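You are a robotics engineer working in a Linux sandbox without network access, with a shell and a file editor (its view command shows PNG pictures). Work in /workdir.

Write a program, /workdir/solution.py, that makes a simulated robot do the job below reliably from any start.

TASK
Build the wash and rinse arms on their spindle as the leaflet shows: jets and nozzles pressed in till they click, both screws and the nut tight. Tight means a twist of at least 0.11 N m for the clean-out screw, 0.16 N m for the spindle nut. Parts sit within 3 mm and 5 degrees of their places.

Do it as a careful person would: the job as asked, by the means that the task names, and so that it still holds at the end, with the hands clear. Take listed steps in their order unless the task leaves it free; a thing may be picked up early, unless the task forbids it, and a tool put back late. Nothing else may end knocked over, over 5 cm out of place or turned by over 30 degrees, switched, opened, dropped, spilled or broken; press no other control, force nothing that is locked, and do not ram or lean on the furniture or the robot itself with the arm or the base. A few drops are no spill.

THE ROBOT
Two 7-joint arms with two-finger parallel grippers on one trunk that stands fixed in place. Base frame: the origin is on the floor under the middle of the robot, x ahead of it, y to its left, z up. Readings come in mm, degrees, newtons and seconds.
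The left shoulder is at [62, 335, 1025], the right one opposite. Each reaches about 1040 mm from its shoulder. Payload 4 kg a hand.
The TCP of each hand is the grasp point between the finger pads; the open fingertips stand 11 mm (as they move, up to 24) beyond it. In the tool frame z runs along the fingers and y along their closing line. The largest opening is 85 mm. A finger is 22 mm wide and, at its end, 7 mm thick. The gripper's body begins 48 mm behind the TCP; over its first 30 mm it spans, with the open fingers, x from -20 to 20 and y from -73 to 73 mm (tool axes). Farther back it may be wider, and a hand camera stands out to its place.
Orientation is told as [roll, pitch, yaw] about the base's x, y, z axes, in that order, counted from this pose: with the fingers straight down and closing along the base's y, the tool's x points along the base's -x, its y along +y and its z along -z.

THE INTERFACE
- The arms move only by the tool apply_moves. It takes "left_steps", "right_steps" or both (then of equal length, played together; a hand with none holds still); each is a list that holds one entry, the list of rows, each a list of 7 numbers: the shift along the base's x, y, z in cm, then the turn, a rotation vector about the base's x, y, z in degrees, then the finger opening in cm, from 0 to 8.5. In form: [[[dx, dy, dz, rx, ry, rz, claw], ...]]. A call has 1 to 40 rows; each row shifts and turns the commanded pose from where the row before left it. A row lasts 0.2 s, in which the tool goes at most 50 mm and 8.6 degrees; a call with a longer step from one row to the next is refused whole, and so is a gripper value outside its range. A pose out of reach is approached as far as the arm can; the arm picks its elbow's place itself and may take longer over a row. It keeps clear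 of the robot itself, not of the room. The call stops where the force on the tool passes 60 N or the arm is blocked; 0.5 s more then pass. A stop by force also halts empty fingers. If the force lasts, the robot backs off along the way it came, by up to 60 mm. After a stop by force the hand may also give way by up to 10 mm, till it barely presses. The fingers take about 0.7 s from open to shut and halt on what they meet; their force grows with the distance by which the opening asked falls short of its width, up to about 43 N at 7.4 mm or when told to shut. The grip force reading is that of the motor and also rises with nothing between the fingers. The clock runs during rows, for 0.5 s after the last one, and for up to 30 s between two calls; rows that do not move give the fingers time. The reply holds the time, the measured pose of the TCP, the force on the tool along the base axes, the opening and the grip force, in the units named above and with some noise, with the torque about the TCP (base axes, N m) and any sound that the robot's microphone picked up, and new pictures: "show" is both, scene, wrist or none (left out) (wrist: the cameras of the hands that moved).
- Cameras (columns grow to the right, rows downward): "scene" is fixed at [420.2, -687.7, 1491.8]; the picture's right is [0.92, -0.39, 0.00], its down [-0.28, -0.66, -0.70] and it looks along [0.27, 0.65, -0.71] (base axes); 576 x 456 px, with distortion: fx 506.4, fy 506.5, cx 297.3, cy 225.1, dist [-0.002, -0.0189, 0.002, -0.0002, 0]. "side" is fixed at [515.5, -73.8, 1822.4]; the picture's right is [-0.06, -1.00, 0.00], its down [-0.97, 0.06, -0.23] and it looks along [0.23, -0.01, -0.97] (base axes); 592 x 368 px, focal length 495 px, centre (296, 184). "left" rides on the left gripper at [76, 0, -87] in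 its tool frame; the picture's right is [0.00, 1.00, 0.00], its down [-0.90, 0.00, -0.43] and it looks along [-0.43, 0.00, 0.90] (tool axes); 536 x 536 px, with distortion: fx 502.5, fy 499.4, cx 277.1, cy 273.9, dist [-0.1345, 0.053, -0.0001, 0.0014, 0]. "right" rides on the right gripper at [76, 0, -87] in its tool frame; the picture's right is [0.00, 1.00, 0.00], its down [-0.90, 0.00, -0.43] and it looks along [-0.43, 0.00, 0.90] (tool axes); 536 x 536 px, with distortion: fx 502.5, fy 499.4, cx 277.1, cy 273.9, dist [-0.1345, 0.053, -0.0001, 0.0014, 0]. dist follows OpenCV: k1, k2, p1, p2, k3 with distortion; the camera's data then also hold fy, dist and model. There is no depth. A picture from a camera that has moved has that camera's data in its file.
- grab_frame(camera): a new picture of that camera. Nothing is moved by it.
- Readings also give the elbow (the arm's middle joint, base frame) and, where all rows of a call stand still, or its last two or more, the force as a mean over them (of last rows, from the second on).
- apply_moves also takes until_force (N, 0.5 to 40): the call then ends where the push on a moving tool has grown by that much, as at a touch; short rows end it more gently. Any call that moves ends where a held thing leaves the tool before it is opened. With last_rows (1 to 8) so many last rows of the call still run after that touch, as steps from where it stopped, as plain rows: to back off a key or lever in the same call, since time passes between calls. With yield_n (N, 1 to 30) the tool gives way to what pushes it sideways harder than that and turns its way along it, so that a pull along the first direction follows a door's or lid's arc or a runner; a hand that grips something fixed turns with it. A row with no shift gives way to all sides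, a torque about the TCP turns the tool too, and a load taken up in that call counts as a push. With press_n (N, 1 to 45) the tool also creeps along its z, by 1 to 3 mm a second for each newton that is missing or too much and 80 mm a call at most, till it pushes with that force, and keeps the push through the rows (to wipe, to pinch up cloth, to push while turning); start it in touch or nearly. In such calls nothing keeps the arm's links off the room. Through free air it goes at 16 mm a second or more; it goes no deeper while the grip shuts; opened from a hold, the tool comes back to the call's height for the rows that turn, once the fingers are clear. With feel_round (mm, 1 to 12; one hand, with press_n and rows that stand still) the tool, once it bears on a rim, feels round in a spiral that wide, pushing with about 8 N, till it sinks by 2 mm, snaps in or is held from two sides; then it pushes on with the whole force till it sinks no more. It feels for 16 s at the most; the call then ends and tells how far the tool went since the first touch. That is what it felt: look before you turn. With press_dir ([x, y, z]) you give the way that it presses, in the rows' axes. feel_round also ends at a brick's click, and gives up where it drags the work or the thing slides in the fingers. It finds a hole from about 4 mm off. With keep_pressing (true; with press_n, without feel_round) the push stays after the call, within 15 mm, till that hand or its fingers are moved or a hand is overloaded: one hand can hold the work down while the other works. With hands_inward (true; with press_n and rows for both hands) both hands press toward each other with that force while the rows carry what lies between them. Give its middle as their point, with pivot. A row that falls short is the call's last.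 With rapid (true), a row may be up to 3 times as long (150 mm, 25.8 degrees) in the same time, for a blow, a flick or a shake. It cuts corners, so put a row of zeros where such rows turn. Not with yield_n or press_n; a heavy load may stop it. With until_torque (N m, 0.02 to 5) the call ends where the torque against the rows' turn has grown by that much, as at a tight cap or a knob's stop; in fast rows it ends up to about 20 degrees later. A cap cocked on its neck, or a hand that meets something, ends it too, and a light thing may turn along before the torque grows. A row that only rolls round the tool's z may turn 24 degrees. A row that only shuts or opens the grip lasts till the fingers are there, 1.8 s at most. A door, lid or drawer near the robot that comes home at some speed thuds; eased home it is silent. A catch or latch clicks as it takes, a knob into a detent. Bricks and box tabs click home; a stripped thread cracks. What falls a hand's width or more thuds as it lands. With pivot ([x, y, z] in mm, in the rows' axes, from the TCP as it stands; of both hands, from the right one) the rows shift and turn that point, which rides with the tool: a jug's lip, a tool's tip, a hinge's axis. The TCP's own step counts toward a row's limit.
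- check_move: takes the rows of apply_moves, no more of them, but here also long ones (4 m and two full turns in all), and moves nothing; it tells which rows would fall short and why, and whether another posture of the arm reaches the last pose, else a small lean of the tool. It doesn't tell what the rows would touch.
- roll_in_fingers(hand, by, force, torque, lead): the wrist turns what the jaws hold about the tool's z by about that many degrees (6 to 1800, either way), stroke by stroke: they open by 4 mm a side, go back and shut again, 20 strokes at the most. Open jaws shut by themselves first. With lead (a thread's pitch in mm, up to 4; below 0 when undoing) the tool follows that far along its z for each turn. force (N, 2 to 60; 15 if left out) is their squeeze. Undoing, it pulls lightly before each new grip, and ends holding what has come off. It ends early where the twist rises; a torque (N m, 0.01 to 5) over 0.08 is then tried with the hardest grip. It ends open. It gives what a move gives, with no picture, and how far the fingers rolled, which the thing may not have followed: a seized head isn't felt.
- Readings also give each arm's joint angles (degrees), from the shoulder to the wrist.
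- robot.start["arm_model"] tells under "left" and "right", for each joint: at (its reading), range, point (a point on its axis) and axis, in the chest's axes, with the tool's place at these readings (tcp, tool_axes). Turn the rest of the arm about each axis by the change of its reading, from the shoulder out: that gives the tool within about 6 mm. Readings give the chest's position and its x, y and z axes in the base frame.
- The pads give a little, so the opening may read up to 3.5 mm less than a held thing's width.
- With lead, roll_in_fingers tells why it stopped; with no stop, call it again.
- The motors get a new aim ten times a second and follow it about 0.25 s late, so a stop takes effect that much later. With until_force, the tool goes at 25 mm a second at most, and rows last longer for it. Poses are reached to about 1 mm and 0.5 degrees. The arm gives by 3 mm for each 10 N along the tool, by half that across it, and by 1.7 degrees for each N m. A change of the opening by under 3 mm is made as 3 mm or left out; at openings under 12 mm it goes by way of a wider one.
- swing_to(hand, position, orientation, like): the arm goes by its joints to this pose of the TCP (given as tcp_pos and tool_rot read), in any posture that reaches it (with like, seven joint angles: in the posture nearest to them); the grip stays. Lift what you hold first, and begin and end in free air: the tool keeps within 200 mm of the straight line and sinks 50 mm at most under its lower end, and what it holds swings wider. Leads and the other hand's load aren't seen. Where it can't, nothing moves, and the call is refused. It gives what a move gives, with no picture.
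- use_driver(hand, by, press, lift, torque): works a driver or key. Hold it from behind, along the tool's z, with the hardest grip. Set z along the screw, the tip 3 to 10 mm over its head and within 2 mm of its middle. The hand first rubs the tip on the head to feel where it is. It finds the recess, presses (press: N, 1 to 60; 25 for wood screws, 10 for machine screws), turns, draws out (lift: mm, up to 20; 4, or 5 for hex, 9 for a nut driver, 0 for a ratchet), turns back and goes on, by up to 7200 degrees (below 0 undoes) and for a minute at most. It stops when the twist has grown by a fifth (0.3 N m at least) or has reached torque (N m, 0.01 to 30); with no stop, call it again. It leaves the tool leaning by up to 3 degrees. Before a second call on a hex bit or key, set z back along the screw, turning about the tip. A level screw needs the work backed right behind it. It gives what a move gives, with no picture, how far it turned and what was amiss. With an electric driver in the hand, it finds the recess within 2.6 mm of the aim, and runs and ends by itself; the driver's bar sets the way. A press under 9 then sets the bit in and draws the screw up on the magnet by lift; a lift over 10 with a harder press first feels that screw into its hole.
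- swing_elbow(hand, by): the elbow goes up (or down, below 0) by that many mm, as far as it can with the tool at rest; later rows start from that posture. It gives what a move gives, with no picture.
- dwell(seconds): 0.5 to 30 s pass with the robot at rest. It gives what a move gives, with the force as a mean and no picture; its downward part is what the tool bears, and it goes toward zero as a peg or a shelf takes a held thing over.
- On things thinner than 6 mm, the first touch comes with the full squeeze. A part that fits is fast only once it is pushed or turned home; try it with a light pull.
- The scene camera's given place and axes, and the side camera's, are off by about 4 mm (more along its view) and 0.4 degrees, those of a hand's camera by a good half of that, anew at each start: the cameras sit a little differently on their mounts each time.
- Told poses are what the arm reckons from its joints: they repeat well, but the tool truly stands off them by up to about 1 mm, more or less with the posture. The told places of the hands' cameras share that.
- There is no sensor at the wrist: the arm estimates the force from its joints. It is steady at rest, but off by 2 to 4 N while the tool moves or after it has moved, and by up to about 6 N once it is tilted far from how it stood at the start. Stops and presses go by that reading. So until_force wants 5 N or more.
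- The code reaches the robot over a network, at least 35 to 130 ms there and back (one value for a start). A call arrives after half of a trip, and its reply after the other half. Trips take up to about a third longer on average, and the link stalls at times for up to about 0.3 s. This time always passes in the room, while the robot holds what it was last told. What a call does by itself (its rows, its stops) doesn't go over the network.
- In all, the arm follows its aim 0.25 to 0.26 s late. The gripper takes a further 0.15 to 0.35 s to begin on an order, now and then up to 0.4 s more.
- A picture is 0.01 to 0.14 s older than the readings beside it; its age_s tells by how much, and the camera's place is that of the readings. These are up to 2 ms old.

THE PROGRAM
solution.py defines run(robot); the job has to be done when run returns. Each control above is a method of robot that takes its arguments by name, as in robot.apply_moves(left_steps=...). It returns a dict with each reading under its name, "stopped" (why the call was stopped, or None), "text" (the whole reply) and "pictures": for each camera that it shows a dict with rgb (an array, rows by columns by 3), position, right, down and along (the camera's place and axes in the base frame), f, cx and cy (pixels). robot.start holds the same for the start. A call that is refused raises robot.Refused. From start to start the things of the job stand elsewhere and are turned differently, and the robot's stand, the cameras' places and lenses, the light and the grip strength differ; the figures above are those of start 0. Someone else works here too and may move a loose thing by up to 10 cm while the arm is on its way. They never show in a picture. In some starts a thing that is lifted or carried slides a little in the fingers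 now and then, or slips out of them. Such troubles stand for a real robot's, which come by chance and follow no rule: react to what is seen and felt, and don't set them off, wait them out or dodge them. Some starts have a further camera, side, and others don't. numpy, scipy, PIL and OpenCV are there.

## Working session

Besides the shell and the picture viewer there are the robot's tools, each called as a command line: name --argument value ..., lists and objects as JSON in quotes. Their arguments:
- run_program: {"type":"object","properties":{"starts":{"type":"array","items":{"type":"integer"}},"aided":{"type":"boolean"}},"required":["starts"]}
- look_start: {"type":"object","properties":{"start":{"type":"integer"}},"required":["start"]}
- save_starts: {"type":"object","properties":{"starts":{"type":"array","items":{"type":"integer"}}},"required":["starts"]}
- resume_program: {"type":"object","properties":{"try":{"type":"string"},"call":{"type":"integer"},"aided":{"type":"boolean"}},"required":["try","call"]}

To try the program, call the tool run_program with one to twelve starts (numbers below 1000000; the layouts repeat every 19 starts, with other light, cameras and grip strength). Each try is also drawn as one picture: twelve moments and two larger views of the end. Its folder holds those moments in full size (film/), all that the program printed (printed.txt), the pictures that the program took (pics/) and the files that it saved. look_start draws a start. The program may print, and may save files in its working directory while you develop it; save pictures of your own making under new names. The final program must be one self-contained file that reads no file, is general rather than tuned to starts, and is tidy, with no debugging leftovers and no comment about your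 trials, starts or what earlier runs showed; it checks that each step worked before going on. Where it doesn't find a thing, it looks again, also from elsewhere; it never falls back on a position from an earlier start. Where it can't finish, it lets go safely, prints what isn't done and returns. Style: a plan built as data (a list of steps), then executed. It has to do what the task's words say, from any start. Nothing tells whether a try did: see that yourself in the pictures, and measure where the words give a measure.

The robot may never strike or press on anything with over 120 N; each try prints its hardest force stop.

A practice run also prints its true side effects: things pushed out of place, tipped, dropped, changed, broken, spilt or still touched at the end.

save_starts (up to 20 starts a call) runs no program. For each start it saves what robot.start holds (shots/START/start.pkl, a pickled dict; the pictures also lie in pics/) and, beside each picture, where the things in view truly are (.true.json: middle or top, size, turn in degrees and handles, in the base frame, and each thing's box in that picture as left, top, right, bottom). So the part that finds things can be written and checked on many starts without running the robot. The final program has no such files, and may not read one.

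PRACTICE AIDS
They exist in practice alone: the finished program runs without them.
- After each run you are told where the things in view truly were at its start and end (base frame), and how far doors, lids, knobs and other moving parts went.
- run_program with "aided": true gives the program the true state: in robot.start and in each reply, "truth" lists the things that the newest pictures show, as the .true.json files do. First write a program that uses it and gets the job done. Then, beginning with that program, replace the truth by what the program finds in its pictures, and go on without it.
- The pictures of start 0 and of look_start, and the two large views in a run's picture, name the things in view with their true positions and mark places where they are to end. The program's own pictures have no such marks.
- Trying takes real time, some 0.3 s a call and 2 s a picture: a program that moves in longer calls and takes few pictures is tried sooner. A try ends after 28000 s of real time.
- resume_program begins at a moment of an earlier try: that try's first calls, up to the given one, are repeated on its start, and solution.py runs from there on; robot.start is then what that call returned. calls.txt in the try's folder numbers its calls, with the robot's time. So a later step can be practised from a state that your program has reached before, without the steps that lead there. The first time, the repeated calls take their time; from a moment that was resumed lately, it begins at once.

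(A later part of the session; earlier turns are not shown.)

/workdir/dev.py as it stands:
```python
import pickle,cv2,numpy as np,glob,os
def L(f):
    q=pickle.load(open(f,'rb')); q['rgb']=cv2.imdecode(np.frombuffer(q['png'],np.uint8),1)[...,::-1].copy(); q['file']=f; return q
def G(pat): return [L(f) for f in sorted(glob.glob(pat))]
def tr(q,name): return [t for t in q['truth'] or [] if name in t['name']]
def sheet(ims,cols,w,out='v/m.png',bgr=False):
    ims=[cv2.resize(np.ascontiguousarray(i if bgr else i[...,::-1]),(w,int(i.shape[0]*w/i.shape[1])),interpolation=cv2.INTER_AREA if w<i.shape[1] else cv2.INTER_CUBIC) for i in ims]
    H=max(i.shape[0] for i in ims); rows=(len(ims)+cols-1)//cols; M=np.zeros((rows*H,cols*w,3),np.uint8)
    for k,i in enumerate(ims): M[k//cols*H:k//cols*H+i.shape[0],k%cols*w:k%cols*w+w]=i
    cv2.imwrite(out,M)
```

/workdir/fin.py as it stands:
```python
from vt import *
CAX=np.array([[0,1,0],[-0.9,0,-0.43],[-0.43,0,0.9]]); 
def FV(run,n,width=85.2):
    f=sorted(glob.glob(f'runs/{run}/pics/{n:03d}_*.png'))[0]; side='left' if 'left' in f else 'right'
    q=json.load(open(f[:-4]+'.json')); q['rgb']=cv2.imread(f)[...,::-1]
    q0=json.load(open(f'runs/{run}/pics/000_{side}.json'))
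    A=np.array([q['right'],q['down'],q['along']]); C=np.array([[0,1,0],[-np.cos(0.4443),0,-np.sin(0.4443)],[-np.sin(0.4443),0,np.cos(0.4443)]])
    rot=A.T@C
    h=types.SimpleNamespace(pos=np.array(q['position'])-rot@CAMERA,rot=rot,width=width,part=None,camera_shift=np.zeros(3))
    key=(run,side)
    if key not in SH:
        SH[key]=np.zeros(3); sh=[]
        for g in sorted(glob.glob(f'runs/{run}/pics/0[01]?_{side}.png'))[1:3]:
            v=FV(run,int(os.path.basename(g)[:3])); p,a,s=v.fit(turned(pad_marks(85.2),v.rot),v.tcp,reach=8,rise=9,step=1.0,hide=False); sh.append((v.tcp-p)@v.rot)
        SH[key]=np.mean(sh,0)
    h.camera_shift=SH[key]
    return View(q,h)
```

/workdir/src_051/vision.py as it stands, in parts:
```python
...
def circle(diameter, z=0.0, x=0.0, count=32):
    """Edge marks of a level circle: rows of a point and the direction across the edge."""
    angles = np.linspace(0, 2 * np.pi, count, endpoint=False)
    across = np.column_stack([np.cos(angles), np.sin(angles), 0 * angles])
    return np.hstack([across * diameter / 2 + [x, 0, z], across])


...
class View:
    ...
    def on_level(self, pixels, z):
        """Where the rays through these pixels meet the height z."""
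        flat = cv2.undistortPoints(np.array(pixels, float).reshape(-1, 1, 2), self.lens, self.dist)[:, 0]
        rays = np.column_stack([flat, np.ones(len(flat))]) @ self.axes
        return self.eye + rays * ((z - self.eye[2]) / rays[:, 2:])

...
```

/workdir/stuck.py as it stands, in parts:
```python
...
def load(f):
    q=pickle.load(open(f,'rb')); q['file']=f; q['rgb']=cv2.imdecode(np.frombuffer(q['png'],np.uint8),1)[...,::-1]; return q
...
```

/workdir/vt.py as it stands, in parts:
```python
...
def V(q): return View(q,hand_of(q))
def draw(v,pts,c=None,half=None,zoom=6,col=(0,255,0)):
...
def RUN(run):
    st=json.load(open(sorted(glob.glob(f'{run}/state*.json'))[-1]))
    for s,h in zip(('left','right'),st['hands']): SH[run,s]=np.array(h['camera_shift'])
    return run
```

run_program --starts '[220,221,222,223,224,225,226,227,228,229,230,231]' --aided true

```text
start 220: the program ran to its end; ended at 102 s after 80 calls; force stops 0; side effects: none; picture: runs/058_start220/film.png
truly, at the start (base frame, mm): spindle stand middle [742.0, -119.0, 820.0], turned -85.0 degrees; thrust washer middle [599.0, 332.0, 752.0], turned -73.0 degrees; bearing bush middle [616.0, 276.0, 765.0], turned -73.0 degrees; wash arm middle [779.0, 269.0, 764.0], turned -73.0 degrees; arm spacer middle [631.0, 225.0, 759.0], turned -73.0 degrees; rinse arm middle [708.0, 248.0, 760.0], turned -73.0 degrees; top washer middle [647.0, 173.0, 752.0], turned -73.0 degrees; clean-out screw middle [790.0, -420.0, 765.0], turned -90.0 degrees; clean-out screw middle [725.0, -420.0, 765.0], turned -90.0 degrees; wash jet middle [790.0, -265.0, 759.0], turned -90.0 degrees; wash jet middle [790.0, -315.0, 759.0], turned -90.0 degrees; wash jet middle [790.0,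 -365.0, 759.0], turned -90.0 degrees; wash jet middle [725.0, -265.0, 759.0], turned -90.0 degrees; wash jet middle [725.0, -315.0, 759.0], turned -90.0 degrees; wash jet middle [725.0, -365.0, 759.0], turned -90.0 degrees; rinse nozzle middle [660.0, -265.0, 758.0], turned -90.0 degrees
truly, at the end (base frame, mm): spindle stand middle [742.0, -119.0, 820.0], turned -85.0 degrees; thrust washer middle [599.0, 332.0, 752.0], turned -73.0 degrees; bearing bush middle [615.0, 276.0, 765.0], turned -73.0 degrees; wash arm middle [777.0, 121.0, 764.0], turned -81.0 degrees; arm spacer middle [631.0, 225.0, 759.0], turned -73.0 degrees; rinse arm middle [707.0, 248.0, 760.0], turned -77.0 degrees; top washer middle [647.0, 173.0, 752.0], turned -73.0 degrees; clean-out screw middle [790.0, -420.0, 765.0], turned -90.0 degrees; clean-out screw middle [725.0, -420.0, 765.0], turned -90.0 degrees; wash jet middle [790.0, -265.0, 759.0], turned -90.0 degrees; wash jet middle [790.0, -315.0, 759.0], turned -90.0 degrees; wash jet middle [790.0, -365.0, 759.0], turned -90.0 degrees; wash jet middle [725.0, -265.0, 759.0], turned -90.0 degrees; wash jet middle [725.0, -315.0, 759.0], turned -90.0 degrees; wash jet middle [725.0, -365.0, 759.0], turned -90.0 degrees; rinse nozzle middle [660.0, -265.0, 758.0], turned -90.0 degrees

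start 221: the program ran to its end; ended at 102 s after 80 calls; force stops 0; side effects: none; picture: runs/058_start221/film.png
truly, at the start (base frame, mm): spindle stand middle [715.0, -54.0, 820.0], turned -117.0 degrees; thrust washer middle [658.0, 340.0, 752.0], turned -86.0 degrees; bearing bush middle [662.0, 282.0, 765.0], turned -86.0 degrees; wash arm middle [820.0, 240.0, 764.0], turned -86.0 degrees; arm spacer middle [666.0, 228.0, 759.0], turned -86.0 degrees; rinse arm middle [746.0, 234.0, 760.0], turned -86.0 degrees; top washer middle [671.0, 174.0, 752.0], turned -86.0 degrees; clean-out screw middle [790.0, -420.0, 765.0], turned -90.0 degrees; clean-out screw middle [725.0, -420.0, 765.0], turned -90.0 degrees; wash jet middle [790.0, -265.0, 759.0], turned -90.0 degrees; wash jet middle [790.0, -315.0, 759.0], turned -90.0 degrees; wash jet middle [790.0, -365.0, 759.0], turned -90.0 degrees; wash jet middle [725.0, -265.0, 759.0], turned -90.0 degrees; wash jet middle [725.0, -315.0, 759.0], turned -90.0 degrees; wash jet middle [725.0, -365.0, 759.0], turned -90.0 degrees; rinse nozzle middle [660.0, -265.0, 758.0], turned -90.0 degrees
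truly, at the end (base frame, mm): spindle stand middle [715.0, -54.0, 820.0], turned -117.0 degrees; thrust washer middle [658.0, 340.0, 752.0], turned -86.0 degrees; bearing bush middle [662.0, 282.0, 765.0], turned -86.0 degrees; wash arm middle [806.0, 71.0, 763.0], turned -53.0 degrees; arm spacer middle [667.0, 228.0, 759.0], turned -86.0 degrees; rinse arm middle [745.0, 234.0, 760.0], turned -63.0 degrees; top washer middle [670.0, 174.0, 752.0], turned -85.0 degrees; clean-out screw middle [790.0, -420.0, 765.0], turned -90.0 degrees; clean-out screw middle [725.0, -420.0, 765.0], turned -90.0 degrees; wash jet middle [790.0, -265.0, 759.0], turned -90.0 degrees; wash jet middle [790.0, -315.0, 759.0], turned -90.0 degrees; wash jet middle [790.0, -365.0, 759.0], turned -90.0 degrees; wash jet middle [725.0, -265.0, 759.0], turned -90.0 degrees; wash jet middle [725.0, -315.0, 759.0], turned -90.0 degrees; wash jet middle [725.0, -365.0, 759.0], turned -90.0 degrees; rinse nozzle middle [660.0, -265.0, 758.0], turned -90.0 degrees

start 222: the program ran to its end; ended at 105 s after 80 calls; force stops 0; side effects: wash arms nut on the floor; picture: runs/058_start222/film.png
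truly, at the start (base frame, mm): spindle stand middle [748.0, -90.0, 820.0], turned -81.0 degrees; thrust washer middle [618.0, 363.0, 752.0], turned -88.0 degrees; bearing bush middle [620.0, 305.0, 765.0], turned -88.0 degrees; wash arm middle [775.0, 257.0, 764.0], turned -88.0 degrees; arm spacer middle [621.0, 251.0, 759.0], turned -88.0 degrees; rinse arm middle [701.0, 254.0, 760.0], turned -88.0 degrees; top washer middle [623.0, 197.0, 752.0], turned -88.0 degrees; clean-out screw middle [790.0, -420.0, 765.0], turned -90.0 degrees; clean-out screw middle [725.0, -420.0, 765.0], turned -90.0 degrees; wash jet middle [790.0, -265.0, 759.0], turned -90.0 degrees; wash jet middle [790.0, -315.0, 759.0], turned -90.0 degrees; wash jet middle [790.0, -365.0, 759.0], turned -90.0 degrees; wash jet middle [725.0, -265.0, 759.0], turned -90.0 degrees; wash jet middle [725.0, -315.0, 759.0], turned -90.0 degrees; wash jet middle [725.0, -365.0, 759.0], turned -90.0 degrees; rinse nozzle middle [660.0, -265.0, 758.0], turned -90.0 degrees
truly, at the end (base frame, mm): spindle stand middle [748.0, -90.0, 820.0], turned -81.0 degrees; thrust washer middle [618.0, 363.0, 752.0], turned -88.0 degrees; bearing bush middle [620.0, 305.0, 765.0], turned -88.0 degrees; wash arm middle [763.0, 197.0, 764.0], turned -77.0 degrees; arm spacer middle [621.0, 251.0, 759.0], turned -88.0 degrees; rinse arm middle [700.0, 254.0, 760.0], turned -87.0 degrees; top washer middle [623.0, 198.0, 752.0], turned -88.0 degrees; clean-out screw middle [790.0, -420.0, 765.0], turned -90.0 degrees; clean-out screw middle [725.0, -420.0, 765.0], turned -90.0 degrees; wash jet middle [790.0, -265.0, 759.0], turned -90.0 degrees; wash jet middle [790.0, -315.0, 759.0], turned -90.0 degrees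; wash jet middle [790.0, -365.0, 759.0], turned -90.0 degrees; wash jet middle [725.0, -265.0, 759.0], turned -90.0 degrees; wash jet middle [725.0, -315.0, 759.0], turned -90.0 degrees; wash jet middle [725.0, -365.0, 759.0], turned -90.0 degrees; rinse nozzle middle [660.0, -265.0, 758.0], turned -90.0 degrees

start 223: the program ran to its end; ended at 104 s after 80 calls; force stops 0; side effects: none; picture: runs/058_start223/film.png
truly, at the start (base frame, mm): spindle stand middle [734.0, -98.0, 820.0], turned -74.0 degrees; thrust washer middle [695.0, 390.0, 752.0], turned -105.0 degrees; bearing bush middle [680.0, 334.0, 765.0], turned -105.0 degrees; wash arm middle [814.0, 242.0, 764.0], turned -105.0 degrees; arm spacer middle [666.0, 282.0, 759.0], turned -105.0 degrees; rinse arm middle [743.0, 261.0, 760.0], turned -105.0 degrees; top washer middle [652.0, 230.0, 752.0], turned -105.0 degrees; clean-out screw middle [786.0, -428.0, 765.0], turned -93.0 degrees; clean-out screw middle [721.0, -424.0, 765.0], turned -93.0 degrees; wash jet middle [795.0, -273.0, 759.0], turned -93.0 degrees; wash jet middle [792.0, -323.0, 759.0], turned -93.0 degrees; wash jet middle [789.0, -373.0, 759.0], turned -93.0 degrees; wash jet middle [730.0, -269.0, 759.0], turned -93.0 degrees; wash jet middle [727.0, -319.0, 759.0], turned -93.0 degrees; wash jet middle [724.0, -369.0, 759.0], turned -93.0 degrees; rinse nozzle middle [665.0, -266.0, 758.0], turned -93.0 degrees
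truly, at the end (base frame, mm): spindle stand middle [734.0, -98.0, 820.0], turned -74.0 degrees; thrust washer middle [696.0, 390.0, 752.0], turned -105.0 degrees; bearing bush middle [681.0, 334.0, 765.0], turned -105.0 degrees; wash arm middle [799.0, 244.0, 773.0], turned -108.0 degrees; arm spacer middle [666.0, 282.0, 759.0], turned -105.0 degrees; rinse arm middle [743.0, 261.0, 760.0], turned -105.0 degrees; top washer middle [652.0, 230.0, 752.0], turned -105.0 degrees; clean-out screw middle [786.0, -428.0, 765.0], turned -93.0 degrees; clean-out screw middle [721.0, -424.0, 765.0], turned -93.0 degrees; wash jet middle [795.0, -273.0, 759.0], turned -93.0 degrees; wash jet middle [792.0, -323.0, 759.0], turned -93.0 degrees; wash jet middle [789.0, -373.0, 759.0], turned -93.0 degrees; wash jet middle [730.0, -269.0, 759.0], turned -93.0 degrees; wash jet middle [727.0, -319.0, 759.0], turned -93.0 degrees; wash jet middle [724.0, -369.0, 759.0], turned -93.0 degrees; rinse nozzle middle [665.0, -266.0, 758.0], turned -93.0 degrees

start 224: the program ran to its end; ended at 102 s after 81 calls; force stops 0; side effects: none; picture: runs/058_start224/film.png
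truly, at the start (base frame, mm): spindle stand middle [765.0, -54.0, 820.0], turned -99.0 degrees; thrust washer middle [621.0, 369.0, 752.0], turned -88.0 degrees; bearing bush middle [623.0, 311.0, 765.0], turned -88.0 degrees; wash arm middle [779.0, 262.0, 764.0], turned -88.0 degrees; arm spacer middle [625.0, 257.0, 759.0], turned -88.0 degrees; rinse arm middle [705.0, 260.0, 760.0], turned -88.0 degrees; top washer middle [627.0, 203.0, 752.0], turned -88.0 degrees; clean-out screw middle [790.0, -420.0, 765.0], turned -90.0 degrees; clean-out screw middle [725.0, -420.0, 765.0], turned -90.0 degrees; wash jet middle [790.0, -265.0, 759.0], turned -90.0 degrees; wash jet middle [790.0, -315.0, 759.0], turned -90.0 degrees; wash jet middle [790.0, -365.0, 759.0], turned -90.0 degrees; wash jet middle [725.0, -265.0, 759.0], turned -90.0 degrees; wash jet middle [725.0, -315.0, 759.0], turned -90.0 degrees; wash jet middle [725.0, -365.0, 759.0], turned -90.0 degrees; rinse nozzle middle [660.0, -265.0, 758.0], turned -90.0 degrees
truly, at the end (base frame, mm): spindle stand middle [765.0, -54.0, 820.0], turned -99.0 degrees; thrust washer middle [621.0, 369.0, 752.0], turned -88.0 degrees; bearing bush middle [623.0, 311.0, 765.0], turned -88.0 degrees; wash arm middle [779.0, 262.0, 764.0], turned -88.0 degrees; arm spacer middle [625.0, 257.0, 759.0], turned -88.0 degrees; rinse arm middle [669.0, 264.0, 764.0], turned -91.0 degrees; top washer middle [627.0, 203.0, 752.0], turned -88.0 degrees; clean-out screw middle [790.0, -420.0, 765.0], turned -90.0 degrees; clean-out screw middle [725.0, -420.0, 765.0], turned -90.0 degrees; wash jet middle [790.0, -265.0, 759.0], turned -90.0 degrees; wash jet middle [790.0, -315.0, 759.0], turned -90.0 degrees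; wash jet middle [790.0, -365.0, 759.0], turned -90.0 degrees; wash jet middle [725.0, -265.0, 759.0], turned -90.0 degrees; wash jet middle [725.0, -315.0, 759.0], turned -90.0 degrees; wash jet middle [725.0, -365.0, 759.0], turned -90.0 degrees; rinse nozzle middle [660.0, -265.0, 758.0], turned -90.0 degrees

start 225: the program ran to its end; ended at 102 s after 80 calls; force stops 0; side effects: none; picture: runs/058_start225/film.png
truly, at the start (base frame, mm): spindle stand middle [733.0, -50.0, 820.0], turned -109.0 degrees; thrust washer middle [627.0, 379.0, 752.0], turned -86.0 degrees; bearing bush middle [631.0, 321.0, 765.0], turned -86.0 degrees; wash arm middle [788.0, 277.0, 764.0], turned -86.0 degrees; arm spacer middle [634.0, 267.0, 759.0], turned -86.0 degrees; rinse arm middle [714.0, 272.0, 760.0], turned -86.0 degrees; top washer middle [638.0, 213.0, 752.0], turned -86.0 degrees; clean-out screw middle [790.0, -420.0, 765.0], turned -90.0 degrees; clean-out screw middle [725.0, -420.0, 765.0], turned -90.0 degrees; wash jet middle [790.0, -265.0, 759.0], turned -90.0 degrees; wash jet middle [790.0, -315.0, 759.0], turned -90.0 degrees; wash jet middle [790.0, -365.0, 759.0], turned -90.0 degrees; wash jet middle [725.0, -265.0, 759.0], turned -90.0 degrees; wash jet middle [725.0, -315.0, 759.0], turned -90.0 degrees; wash jet middle [725.0, -365.0, 759.0], turned -90.0 degrees; rinse nozzle middle [660.0, -265.0, 758.0], turned -90.0 degrees
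truly, at the end (base frame, mm): spindle stand middle [733.0, -50.0, 820.0], turned -109.0 degrees; thrust washer middle [627.0, 379.0, 752.0], turned -86.0 degrees; bearing bush middle [631.0, 321.0, 765.0], turned -86.0 degrees; wash arm middle [751.0, 156.0, 774.0], turned -69.0 degrees; arm spacer middle [634.0, 267.0, 759.0], turned -86.0 degrees; rinse arm middle [714.0, 272.0, 760.0], turned -88.0 degrees; top washer middle [638.0, 214.0, 752.0], turned -87.0 degrees; clean-out screw middle [790.0, -420.0, 765.0], turned -90.0 degrees; clean-out screw middle [725.0, -420.0, 765.0], turned -90.0 degrees; wash jet middle [790.0, -265.0, 759.0], turned -90.0 degrees; wash jet middle [790.0, -315.0, 759.0], turned -90.0 degrees; wash jet middle [790.0, -365.0, 759.0], turned -90.0 degrees; wash jet middle [725.0, -265.0, 759.0], turned -90.0 degrees; wash jet middle [725.0, -315.0, 759.0], turned -90.0 degrees; wash jet middle [725.0, -365.0, 759.0], turned -90.0 degrees; rinse nozzle middle [660.0, -265.0, 758.0], turned -90.0 degrees

start 226: the program ran to its end; ended at 101 s after 81 calls; force stops 0; side effects: none; picture: runs/058_start226/film.png
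truly, at the start (base frame, mm): spindle stand middle [749.0, -112.0, 820.0], turned -81.0 degrees; thrust washer middle [686.0, 386.0, 752.0], turned -108.0 degrees; bearing bush middle [668.0, 331.0, 765.0], turned -108.0 degrees; wash arm middle [798.0, 232.0, 764.0], turned -108.0 degrees; arm spacer middle [652.0, 280.0, 759.0], turned -108.0 degrees; rinse arm middle [728.0, 255.0, 760.0], turned -108.0 degrees; top washer middle [635.0, 229.0, 752.0], turned -108.0 degrees; clean-out screw middle [790.0, -420.0, 765.0], turned -90.0 degrees; clean-out screw middle [725.0, -420.0, 765.0], turned -90.0 degrees; wash jet middle [790.0, -265.0, 759.0], turned -90.0 degrees; wash jet middle [790.0, -315.0, 759.0], turned -90.0 degrees; wash jet middle [790.0, -365.0, 759.0], turned -90.0 degrees; wash jet middle [725.0, -265.0, 759.0], turned -90.0 degrees; wash jet middle [725.0, -315.0, 759.0], turned -90.0 degrees; wash jet middle [725.0, -365.0, 759.0], turned -90.0 degrees; rinse nozzle middle [660.0, -265.0, 758.0], turned -90.0 degrees
truly, at the end (base frame, mm): spindle stand middle [749.0, -112.0, 820.0], turned -81.0 degrees; thrust washer middle [687.0, 386.0, 752.0], turned -108.0 degrees; bearing bush middle [669.0, 331.0, 765.0], turned -108.0 degrees; wash arm middle [798.0, 232.0, 764.0], turned -109.0 degrees; arm spacer middle [652.0, 280.0, 759.0], turned -108.0 degrees; rinse arm middle [728.0, 255.0, 760.0], turned -108.0 degrees; top washer middle [635.0, 229.0, 752.0], turned -108.0 degrees; clean-out screw middle [790.0, -420.0, 765.0], turned -90.0 degrees; clean-out screw middle [725.0, -420.0, 765.0], turned -90.0 degrees; wash jet middle [790.0, -265.0, 759.0], turned -90.0 degrees; wash jet middle [790.0, -315.0, 759.0], turned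 -90.0 degrees; wash jet middle [790.0, -365.0, 759.0], turned -90.0 degrees; wash jet middle [725.0, -265.0, 759.0], turned -90.0 degrees; wash jet middle [725.0, -315.0, 759.0], turned -90.0 degrees; wash jet middle [725.0, -365.0, 759.0], turned -90.0 degrees; rinse nozzle middle [660.0, -265.0, 758.0], turned -90.0 degrees

start 227: the program ran to its end; ended at 105 s after 81 calls; force stops 0; side effects: none; picture: runs/058_start227/film.png
truly, at the start (base frame, mm): spindle stand middle [714.0, -90.0, 820.0], turned -82.0 degrees; thrust washer middle [747.0, 393.0, 752.0], turned -117.0 degrees; bearing bush middle [721.0, 342.0, 765.0], turned -117.0 degrees; wash arm middle [835.0, 224.0, 764.0], turned -117.0 degrees; arm spacer middle [697.0, 293.0, 759.0], turned -117.0 degrees; rinse arm middle [769.0, 257.0, 760.0], turned -117.0 degrees; top washer middle [673.0, 245.0, 752.0], turned -117.0 degrees; clean-out screw middle [790.0, -420.0, 765.0], turned -90.0 degrees; clean-out screw middle [725.0, -420.0, 765.0], turned -90.0 degrees; wash jet middle [790.0, -265.0, 759.0], turned -90.0 degrees; wash jet middle [790.0, -315.0, 759.0], turned -90.0 degrees; wash jet middle [790.0, -365.0, 759.0], turned -90.0 degrees; wash jet middle [725.0, -265.0, 759.0], turned -90.0 degrees; wash jet middle [725.0, -315.0, 759.0], turned -90.0 degrees; wash jet middle [725.0, -365.0, 759.0], turned -90.0 degrees; rinse nozzle middle [660.0, -265.0, 758.0], turned -90.0 degrees
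truly, at the end (base frame, mm): spindle stand middle [714.0, -90.0, 820.0], turned -82.0 degrees; thrust washer middle [747.0, 393.0, 752.0], turned -117.0 degrees; bearing bush middle [721.0, 342.0, 765.0], turned -117.0 degrees; wash arm middle [835.0, 224.0, 764.0], turned -117.0 degrees; arm spacer middle [697.0, 293.0, 759.0], turned -117.0 degrees; rinse arm middle [769.0, 258.0, 760.0], turned -117.0 degrees; top washer middle [673.0, 245.0, 752.0], turned -117.0 degrees; clean-out screw middle [790.0, -420.0, 765.0], turned -90.0 degrees; clean-out screw middle [725.0, -420.0, 765.0], turned -90.0 degrees; wash jet middle [790.0, -265.0, 759.0], turned -90.0 degrees; wash jet middle [790.0, -315.0, 759.0], turned -90.0 degrees; wash jet middle [790.0, -365.0, 759.0], turned -90.0 degrees; wash jet middle [725.0, -265.0, 759.0], turned -90.0 degrees; wash jet middle [725.0, -315.0, 759.0], turned -90.0 degrees; wash jet middle [725.0, -365.0, 759.0], turned -90.0 degrees; rinse nozzle middle [660.0, -265.0, 758.0], turned -90.0 degrees

start 228: the program ran to its end; ended at 76 s after 59 calls; force stops 0; side effects: none; picture: runs/058_start228/film.png
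truly, at the start (base frame, mm): spindle stand middle [719.0, -73.0, 820.0], turned -85.0 degrees; thrust washer middle [633.0, 357.0, 752.0], turned -90.0 degrees; bearing bush middle [634.0, 299.0, 765.0], turned -90.0 degrees; wash arm middle [788.0, 246.0, 764.0], turned -90.0 degrees; arm spacer middle [634.0, 245.0, 759.0], turned -90.0 degrees; rinse arm middle [714.0, 245.0, 760.0], turned -90.0 degrees; top washer middle [634.0, 191.0, 752.0], turned -90.0 degrees; clean-out screw middle [790.0, -420.0, 765.0], turned -90.0 degrees; clean-out screw middle [725.0, -420.0, 765.0], turned -90.0 degrees; wash jet middle [790.0, -265.0, 759.0], turned -90.0 degrees; wash jet middle [790.0, -315.0, 759.0], turned -90.0 degrees; wash jet middle [790.0, -365.0, 759.0], turned -90.0 degrees; wash jet middle [725.0, -265.0, 759.0], turned -90.0 degrees; wash jet middle [725.0, -315.0, 759.0], turned -90.0 degrees; wash jet middle [725.0, -365.0, 759.0], turned -90.0 degrees; rinse nozzle middle [660.0, -265.0, 758.0], turned -90.0 degrees
truly, at the end (base frame, mm): spindle stand middle [719.0, -73.0, 820.0], turned -85.0 degrees; thrust washer middle [633.0, 357.0, 752.0], turned -90.0 degrees; bearing bush middle [634.0, 299.0, 765.0], turned -90.0 degrees; wash arm middle [788.0, 246.0, 764.0], turned -90.0 degrees; arm spacer middle [634.0, 245.0, 759.0], turned -90.0 degrees; rinse arm middle [715.0, 246.0, 760.0], turned -90.0 degrees; top washer middle [634.0, 191.0, 752.0], turned -90.0 degrees; clean-out screw middle [790.0, -420.0, 765.0], turned -90.0 degrees; clean-out screw middle [725.0, -420.0, 765.0], turned -90.0 degrees; wash jet middle [790.0, -265.0, 759.0], turned -90.0 degrees; wash jet middle [790.0, -315.0, 759.0], turned -90.0 degrees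; wash jet middle [790.0, -365.0, 759.0], turned -90.0 degrees; wash jet middle [725.0, -265.0, 759.0], turned -90.0 degrees; wash jet middle [725.0, -315.0, 759.0], turned -90.0 degrees; wash jet middle [725.0, -365.0, 759.0], turned -90.0 degrees; rinse nozzle middle [660.0, -265.0, 758.0], turned -90.0 degrees

start 229: the program ran to its end; ended at 104 s after 80 calls; force stops 0; side effects: none; picture: runs/058_start229/film.png
truly, at the start (base frame, mm): spindle stand middle [752.0, -85.0, 820.0], turned -55.0 degrees; thrust washer middle [613.0, 324.0, 752.0], turned -81.0 degrees; bearing bush middle [622.0, 267.0, 765.0], turned -81.0 degrees; wash arm middle [783.0, 238.0, 764.0], turned -81.0 degrees; arm spacer middle [631.0, 213.0, 759.0], turned -81.0 degrees; rinse arm middle [710.0, 226.0, 760.0], turned -81.0 degrees; top washer middle [639.0, 160.0, 752.0], turned -81.0 degrees; clean-out screw middle [790.0, -420.0, 765.0], turned -90.0 degrees; clean-out screw middle [725.0, -420.0, 765.0], turned -90.0 degrees; wash jet middle [790.0, -265.0, 759.0], turned -90.0 degrees; wash jet middle [790.0, -315.0, 759.0], turned -90.0 degrees; wash jet middle [790.0, -365.0, 759.0], turned -90.0 degrees; wash jet middle [725.0, -265.0, 759.0], turned -90.0 degrees; wash jet middle [725.0, -315.0, 759.0], turned -90.0 degrees; wash jet middle [725.0, -365.0, 759.0], turned -90.0 degrees; rinse nozzle middle [660.0, -265.0, 758.0], turned -90.0 degrees
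truly, at the end (base frame, mm): spindle stand middle [752.0, -85.0, 820.0], turned -55.0 degrees; thrust washer middle [613.0, 324.0, 752.0], turned -81.0 degrees; bearing bush middle [622.0, 267.0, 765.0], turned -81.0 degrees; wash arm middle [769.0, 126.0, 768.0], turned -78.0 degrees; arm spacer middle [631.0, 213.0, 759.0], turned -81.0 degrees; rinse arm middle [709.0, 226.0, 760.0], turned -82.0 degrees; top washer middle [639.0, 160.0, 752.0], turned -81.0 degrees; clean-out screw middle [790.0, -420.0, 765.0], turned -90.0 degrees; clean-out screw middle [725.0, -420.0, 765.0], turned -90.0 degrees; wash jet middle [790.0, -265.0, 759.0], turned -90.0 degrees; wash jet middle [790.0, -315.0, 759.0], turned -90.0 degrees; wash jet middle [790.0, -365.0, 759.0], turned -90.0 degrees; wash jet middle [725.0, -265.0, 759.0], turned -90.0 degrees; wash jet middle [725.0, -315.0, 759.0], turned -90.0 degrees; wash jet middle [725.0, -365.0, 759.0], turned -90.0 degrees; rinse nozzle middle [660.0, -265.0, 758.0], turned -90.0 degrees

start 230: the program ran to its end; ended at 102 s after 80 calls; force stops 0; side effects: none; picture: runs/058_start230/film.png
truly, at the start (base frame, mm): spindle stand middle [712.0, -83.0, 820.0], turned -56.0 degrees; thrust washer middle [653.0, 344.0, 752.0], turned -92.0 degrees; bearing bush middle [651.0, 286.0, 765.0], turned -92.0 degrees; wash arm middle [803.0, 226.0, 764.0], turned -92.0 degrees; arm spacer middle [649.0, 232.0, 759.0], turned -92.0 degrees; rinse arm middle [729.0, 229.0, 760.0], turned -92.0 degrees; top washer middle [647.0, 178.0, 752.0], turned -92.0 degrees; clean-out screw middle [790.0, -420.0, 765.0], turned -90.0 degrees; clean-out screw middle [725.0, -420.0, 765.0], turned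 -90.0 degrees; wash jet middle [790.0, -265.0, 759.0], turned -90.0 degrees; wash jet middle [790.0, -315.0, 759.0], turned -90.0 degrees; wash jet middle [790.0, -365.0, 759.0], turned -90.0 degrees; wash jet middle [725.0, -265.0, 759.0], turned -90.0 degrees; wash jet middle [725.0, -315.0, 759.0], turned -90.0 degrees; wash jet middle [725.0, -365.0, 759.0], turned -90.0 degrees; rinse nozzle middle [660.0, -265.0, 758.0], turned -90.0 degrees
truly, at the end (base frame, mm): spindle stand middle [712.0, -83.0, 820.0], turned -56.0 degrees; thrust washer middle [653.0, 344.0, 752.0], turned -92.0 degrees; bearing bush middle [651.0, 286.0, 765.0], turned -92.0 degrees; wash arm middle [770.0, 123.0, 768.0], turned -92.0 degrees; arm spacer middle [649.0, 232.0, 759.0], turned -92.0 degrees; rinse arm middle [728.0, 229.0, 760.0], turned -93.0 degrees; top washer middle [648.0, 177.0, 752.0], turned -104.0 degrees; clean-out screw middle [790.0, -420.0, 765.0], turned -90.0 degrees; clean-out screw middle [725.0, -420.0, 765.0], turned -90.0 degrees; wash jet middle [790.0, -265.0, 759.0], turned -90.0 degrees; wash jet middle [790.0, -315.0, 759.0], turned -90.0 degrees; wash jet middle [790.0, -365.0, 759.0], turned -90.0 degrees; wash jet middle [725.0, -265.0, 759.0], turned -90.0 degrees; wash jet middle [725.0, -315.0, 759.0], turned -90.0 degrees; wash jet middle [725.0, -365.0, 759.0], turned -90.0 degrees; rinse nozzle middle [660.0, -265.0, 758.0], turned -90.0 degrees

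start 231: the program ran to its end; ended at 107 s after 80 calls; force stops 0; side effects: none; picture: runs/058_start231/film.png
truly, at the start (base frame, mm): spindle stand middle [729.0, -85.0, 820.0], turned -83.0 degrees; thrust washer middle [658.0, 345.0, 752.0], turned -90.0 degrees; bearing bush middle [657.0, 287.0, 765.0], turned -90.0 degrees; wash arm middle [811.0, 232.0, 764.0], turned -90.0 degrees; arm spacer middle [657.0, 233.0, 759.0], turned -90.0 degrees; rinse arm middle [737.0, 233.0, 760.0], turned -90.0 degrees; top washer middle [657.0, 179.0, 752.0], turned -90.0 degrees; clean-out screw middle [790.0, -420.0, 765.0], turned -90.0 degrees; clean-out screw middle [725.0, -420.0, 765.0], turned -90.0 degrees; wash jet middle [790.0, -265.0, 759.0], turned -90.0 degrees; wash jet middle [790.0, -315.0, 759.0], turned -90.0 degrees; wash jet middle [790.0, -365.0, 759.0], turned -90.0 degrees; wash jet middle [725.0, -265.0, 759.0], turned -90.0 degrees; wash jet middle [725.0, -315.0, 759.0], turned -90.0 degrees; wash jet middle [725.0, -365.0, 759.0], turned -90.0 degrees; rinse nozzle middle [660.0, -265.0, 758.0], turned -90.0 degrees
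truly, at the end (base frame, mm): spindle stand middle [729.0, -85.0, 820.0], turned -83.0 degrees; thrust washer middle [657.0, 345.0, 752.0], turned -90.0 degrees; bearing bush middle [657.0, 287.0, 765.0], turned -90.0 degrees; wash arm middle [774.0, 128.0, 773.0], turned -83.0 degrees; arm spacer middle [657.0, 233.0, 759.0], turned -90.0 degrees; rinse arm middle [736.0, 232.0, 760.0], turned -91.0 degrees; top washer middle [656.0, 179.0, 752.0], turned -90.0 degrees; clean-out screw middle [790.0, -420.0, 765.0], turned -90.0 degrees; clean-out screw middle [725.0, -420.0, 765.0], turned -90.0 degrees; wash jet middle [790.0, -265.0, 759.0], turned -90.0 degrees; wash jet middle [790.0, -315.0, 759.0], turned -90.0 degrees; wash jet middle [790.0, -365.0, 759.0], turned -90.0 degrees; wash jet middle [725.0, -265.0, 759.0], turned -90.0 degrees; wash jet middle [725.0, -315.0, 759.0], turned -90.0 degrees; wash jet middle [725.0, -365.0, 759.0], turned -90.0 degrees; rinse nozzle middle [660.0, -265.0, 758.0], turned -90.0 degrees
```

```bash
cd /workdir && for r in runs/058_*; do echo -n "${r: -3}: "; grep -A2 "^DROPPED\|TROUBLE" $r/log.txt | grep "DROPPED\|TRUE\|TROUBLE" | sed 's/DROPPED//; s/ *TRUE [a-z]* [a-z]*//' | tr '\n' ' '; echo; done; python - <<'E'
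from vt import *
ims=[]
for r in sorted(glob.glob('runs/058_*')):
    f=sorted(glob.glob(r+'/p*_rest??.pkl'))[-1]; q=pickle.load(open(f,'rb')); im=cv2.imdecode(np.frombuffer(q['png'],np.uint8),1)[40:476]; im=cv2.resize(im,(400,325),interpolation=cv2.INTER_AREA); cv2.putText(im,r[-3:],(5,20),0,0.7,(0,0,255),2); ims.append(im)
cv2.imwrite('v/m.png',np.vstack([np.hstack(ims[i:i+4]) for i in range(0,len(ims),4)]))
E
```

```text
220:  spindle nut 7  wash arm 4  [777.0, 121.0, 764.0] -81.0 0 [748.0, 781.0] 
221:  spindle nut 4  wash arm 7  [806.0, 71.0, 763.0] -53.0 174 [733.0, 793.0] 
222:  spindle nut 7  wash arm 4  [763.0, 197.0, 764.0] -77.0 0 [748.0, 781.0] 
223:  spindle nut 3  wash arm 3  [799.0, 244.0, 773.0] -108.0 31 [739.0, 807.0] 
224:  spindle nut 1  rinse arm 3  [669.0, 264.0, 764.0] -91.0 90 [741.0, 787.0] 
225:  spindle nut 2  wash arm 5  [751.0, 156.0, 774.0] -69.0 8 [743.0, 806.0] 
226:  spindle nut 1  wash arm 1  [798.0, 232.0, 764.0] -109.0 0 [748.0, 781.0] 
227:  spindle nut 4  rinse arm 1  [769.0, 258.0, 760.0] -117.0 0 [748.0, 772.0] 
228:  spindle nut 3 TROUBLE the rinse arm has slipped out of the fingers 
229:  spindle nut 2  wash arm 5  [769.0, 126.0, 768.0] -78.0 10 [747.0, 789.0] 
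230:  spindle nut 4  wash arm 5  [770.0, 123.0, 768.0] -92.0 10 [741.0, 794.0] 
231:  spindle nut 7  wash arm 5  [774.0, 128.0, 773.0] -83.0 8 [743.0, 803.0] 
```

View /workdir/v/m.png

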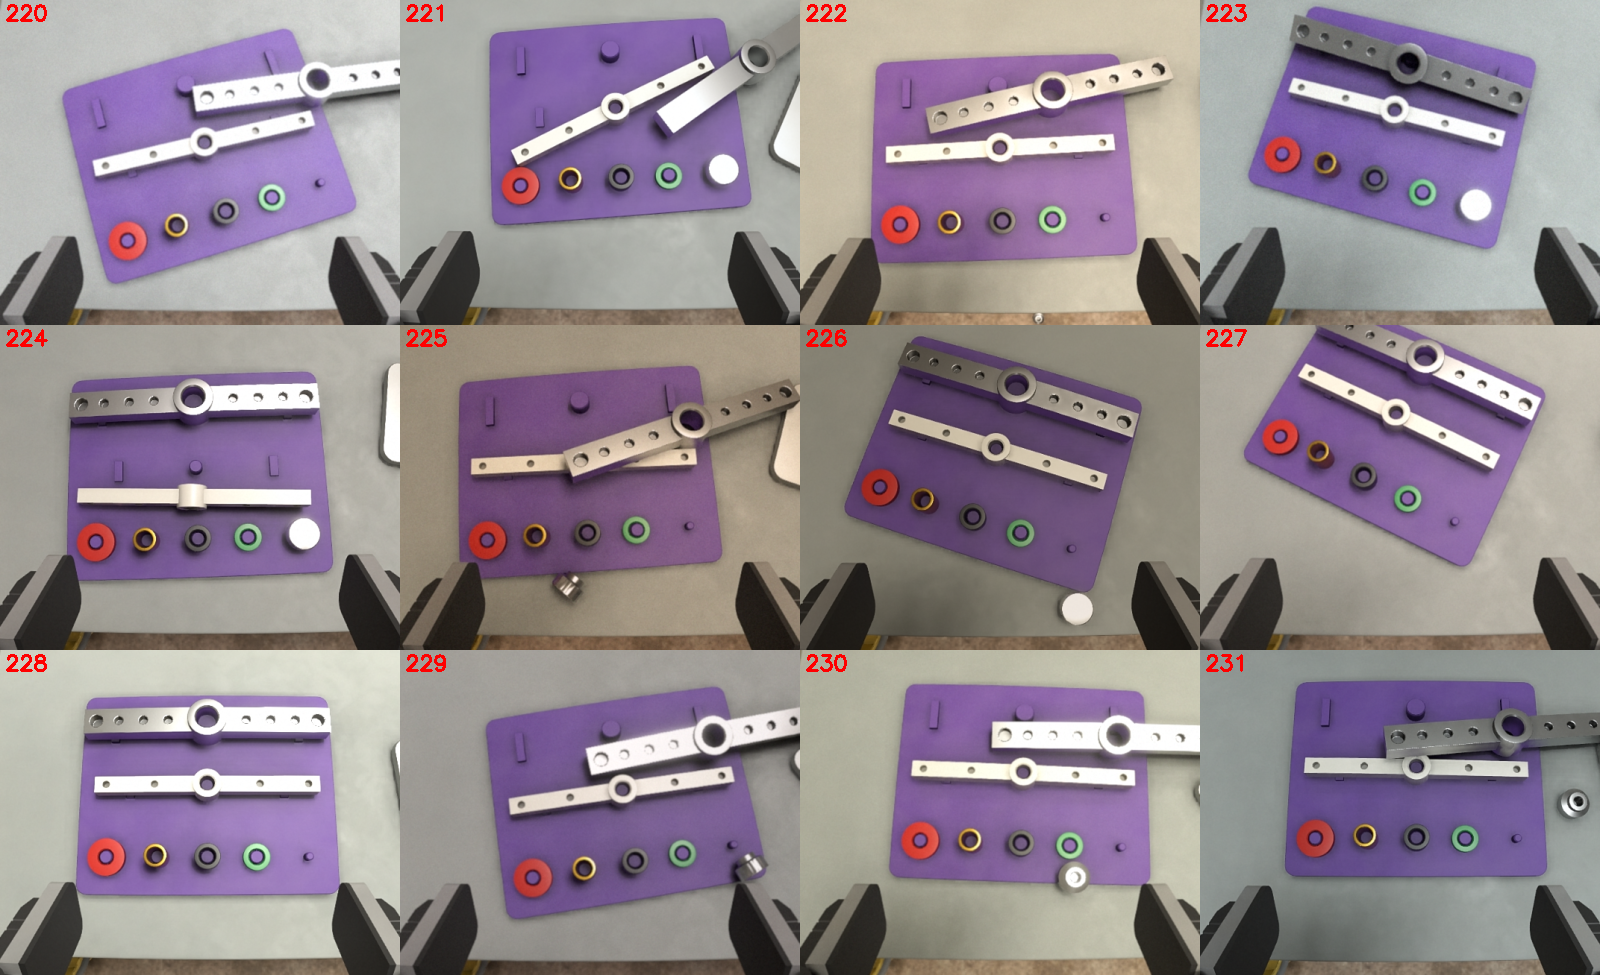

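```bash
cd /workdir && python - <<'E'
from vt import *
from fin import FV
def load(f):
    q=pickle.load(open(f,'rb')); q['file']=f; q['rgb']=cv2.imdecode(np.frombuffer(q['png'],np.uint8),1)[...,::-1]; return q
for r in sorted(glob.glob('runs/058_*')):
    RUN(r); f=sorted(glob.glob(r+'/p*_huntsp.pkl'))[0]; q=load(f); print(r[-3:],[ (t['name'],t['centre'],t['size'],t['tilt']) for t in q['truth'] if 'nut' in t['name']], len(q['truth']),end='; ')
ims=[]
for r,px in (('225',(224,389)),('229',(469,328)),('230',(366,345)),('231',(502,245))):
    r='runs/058_start'+r; v=V(load(sorted(glob.glob(r+'/p*_restsp.pkl'))[0])); c=v.on_level([px],757)[0]; print(r,c.round())
    row=[]
    for f in sorted(glob.glob(r+'/p*_exsp.pkl'))+sorted(glob.glob(r+'/p*_restsp.pkl')):
        v=V(load(f)); row.append(draw(v,c+circle(34,count=8)[:,:3],c=c,half=50))
    ims.append(np.hstack(row))
cv2.imwrite('v/m.png',np.vstack(ims[:3])[...,::-1])
E
```

```text
220 [] 16; 221 [] 16; 222 [] 16; 223 [] 16; 224 [] 16; 225 [] 16; 226 [] 16; 227 [] 16; 228 [] 16; 229 [] 16; 230 [] 16; 231 [] 16; runs/058_start225 [579. 289. 757.]
runs/058_start229 [624.  85. 757.]
runs/058_start230 [611. 174. 757.]
runs/058_start231 [697.  53. 757.]
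```

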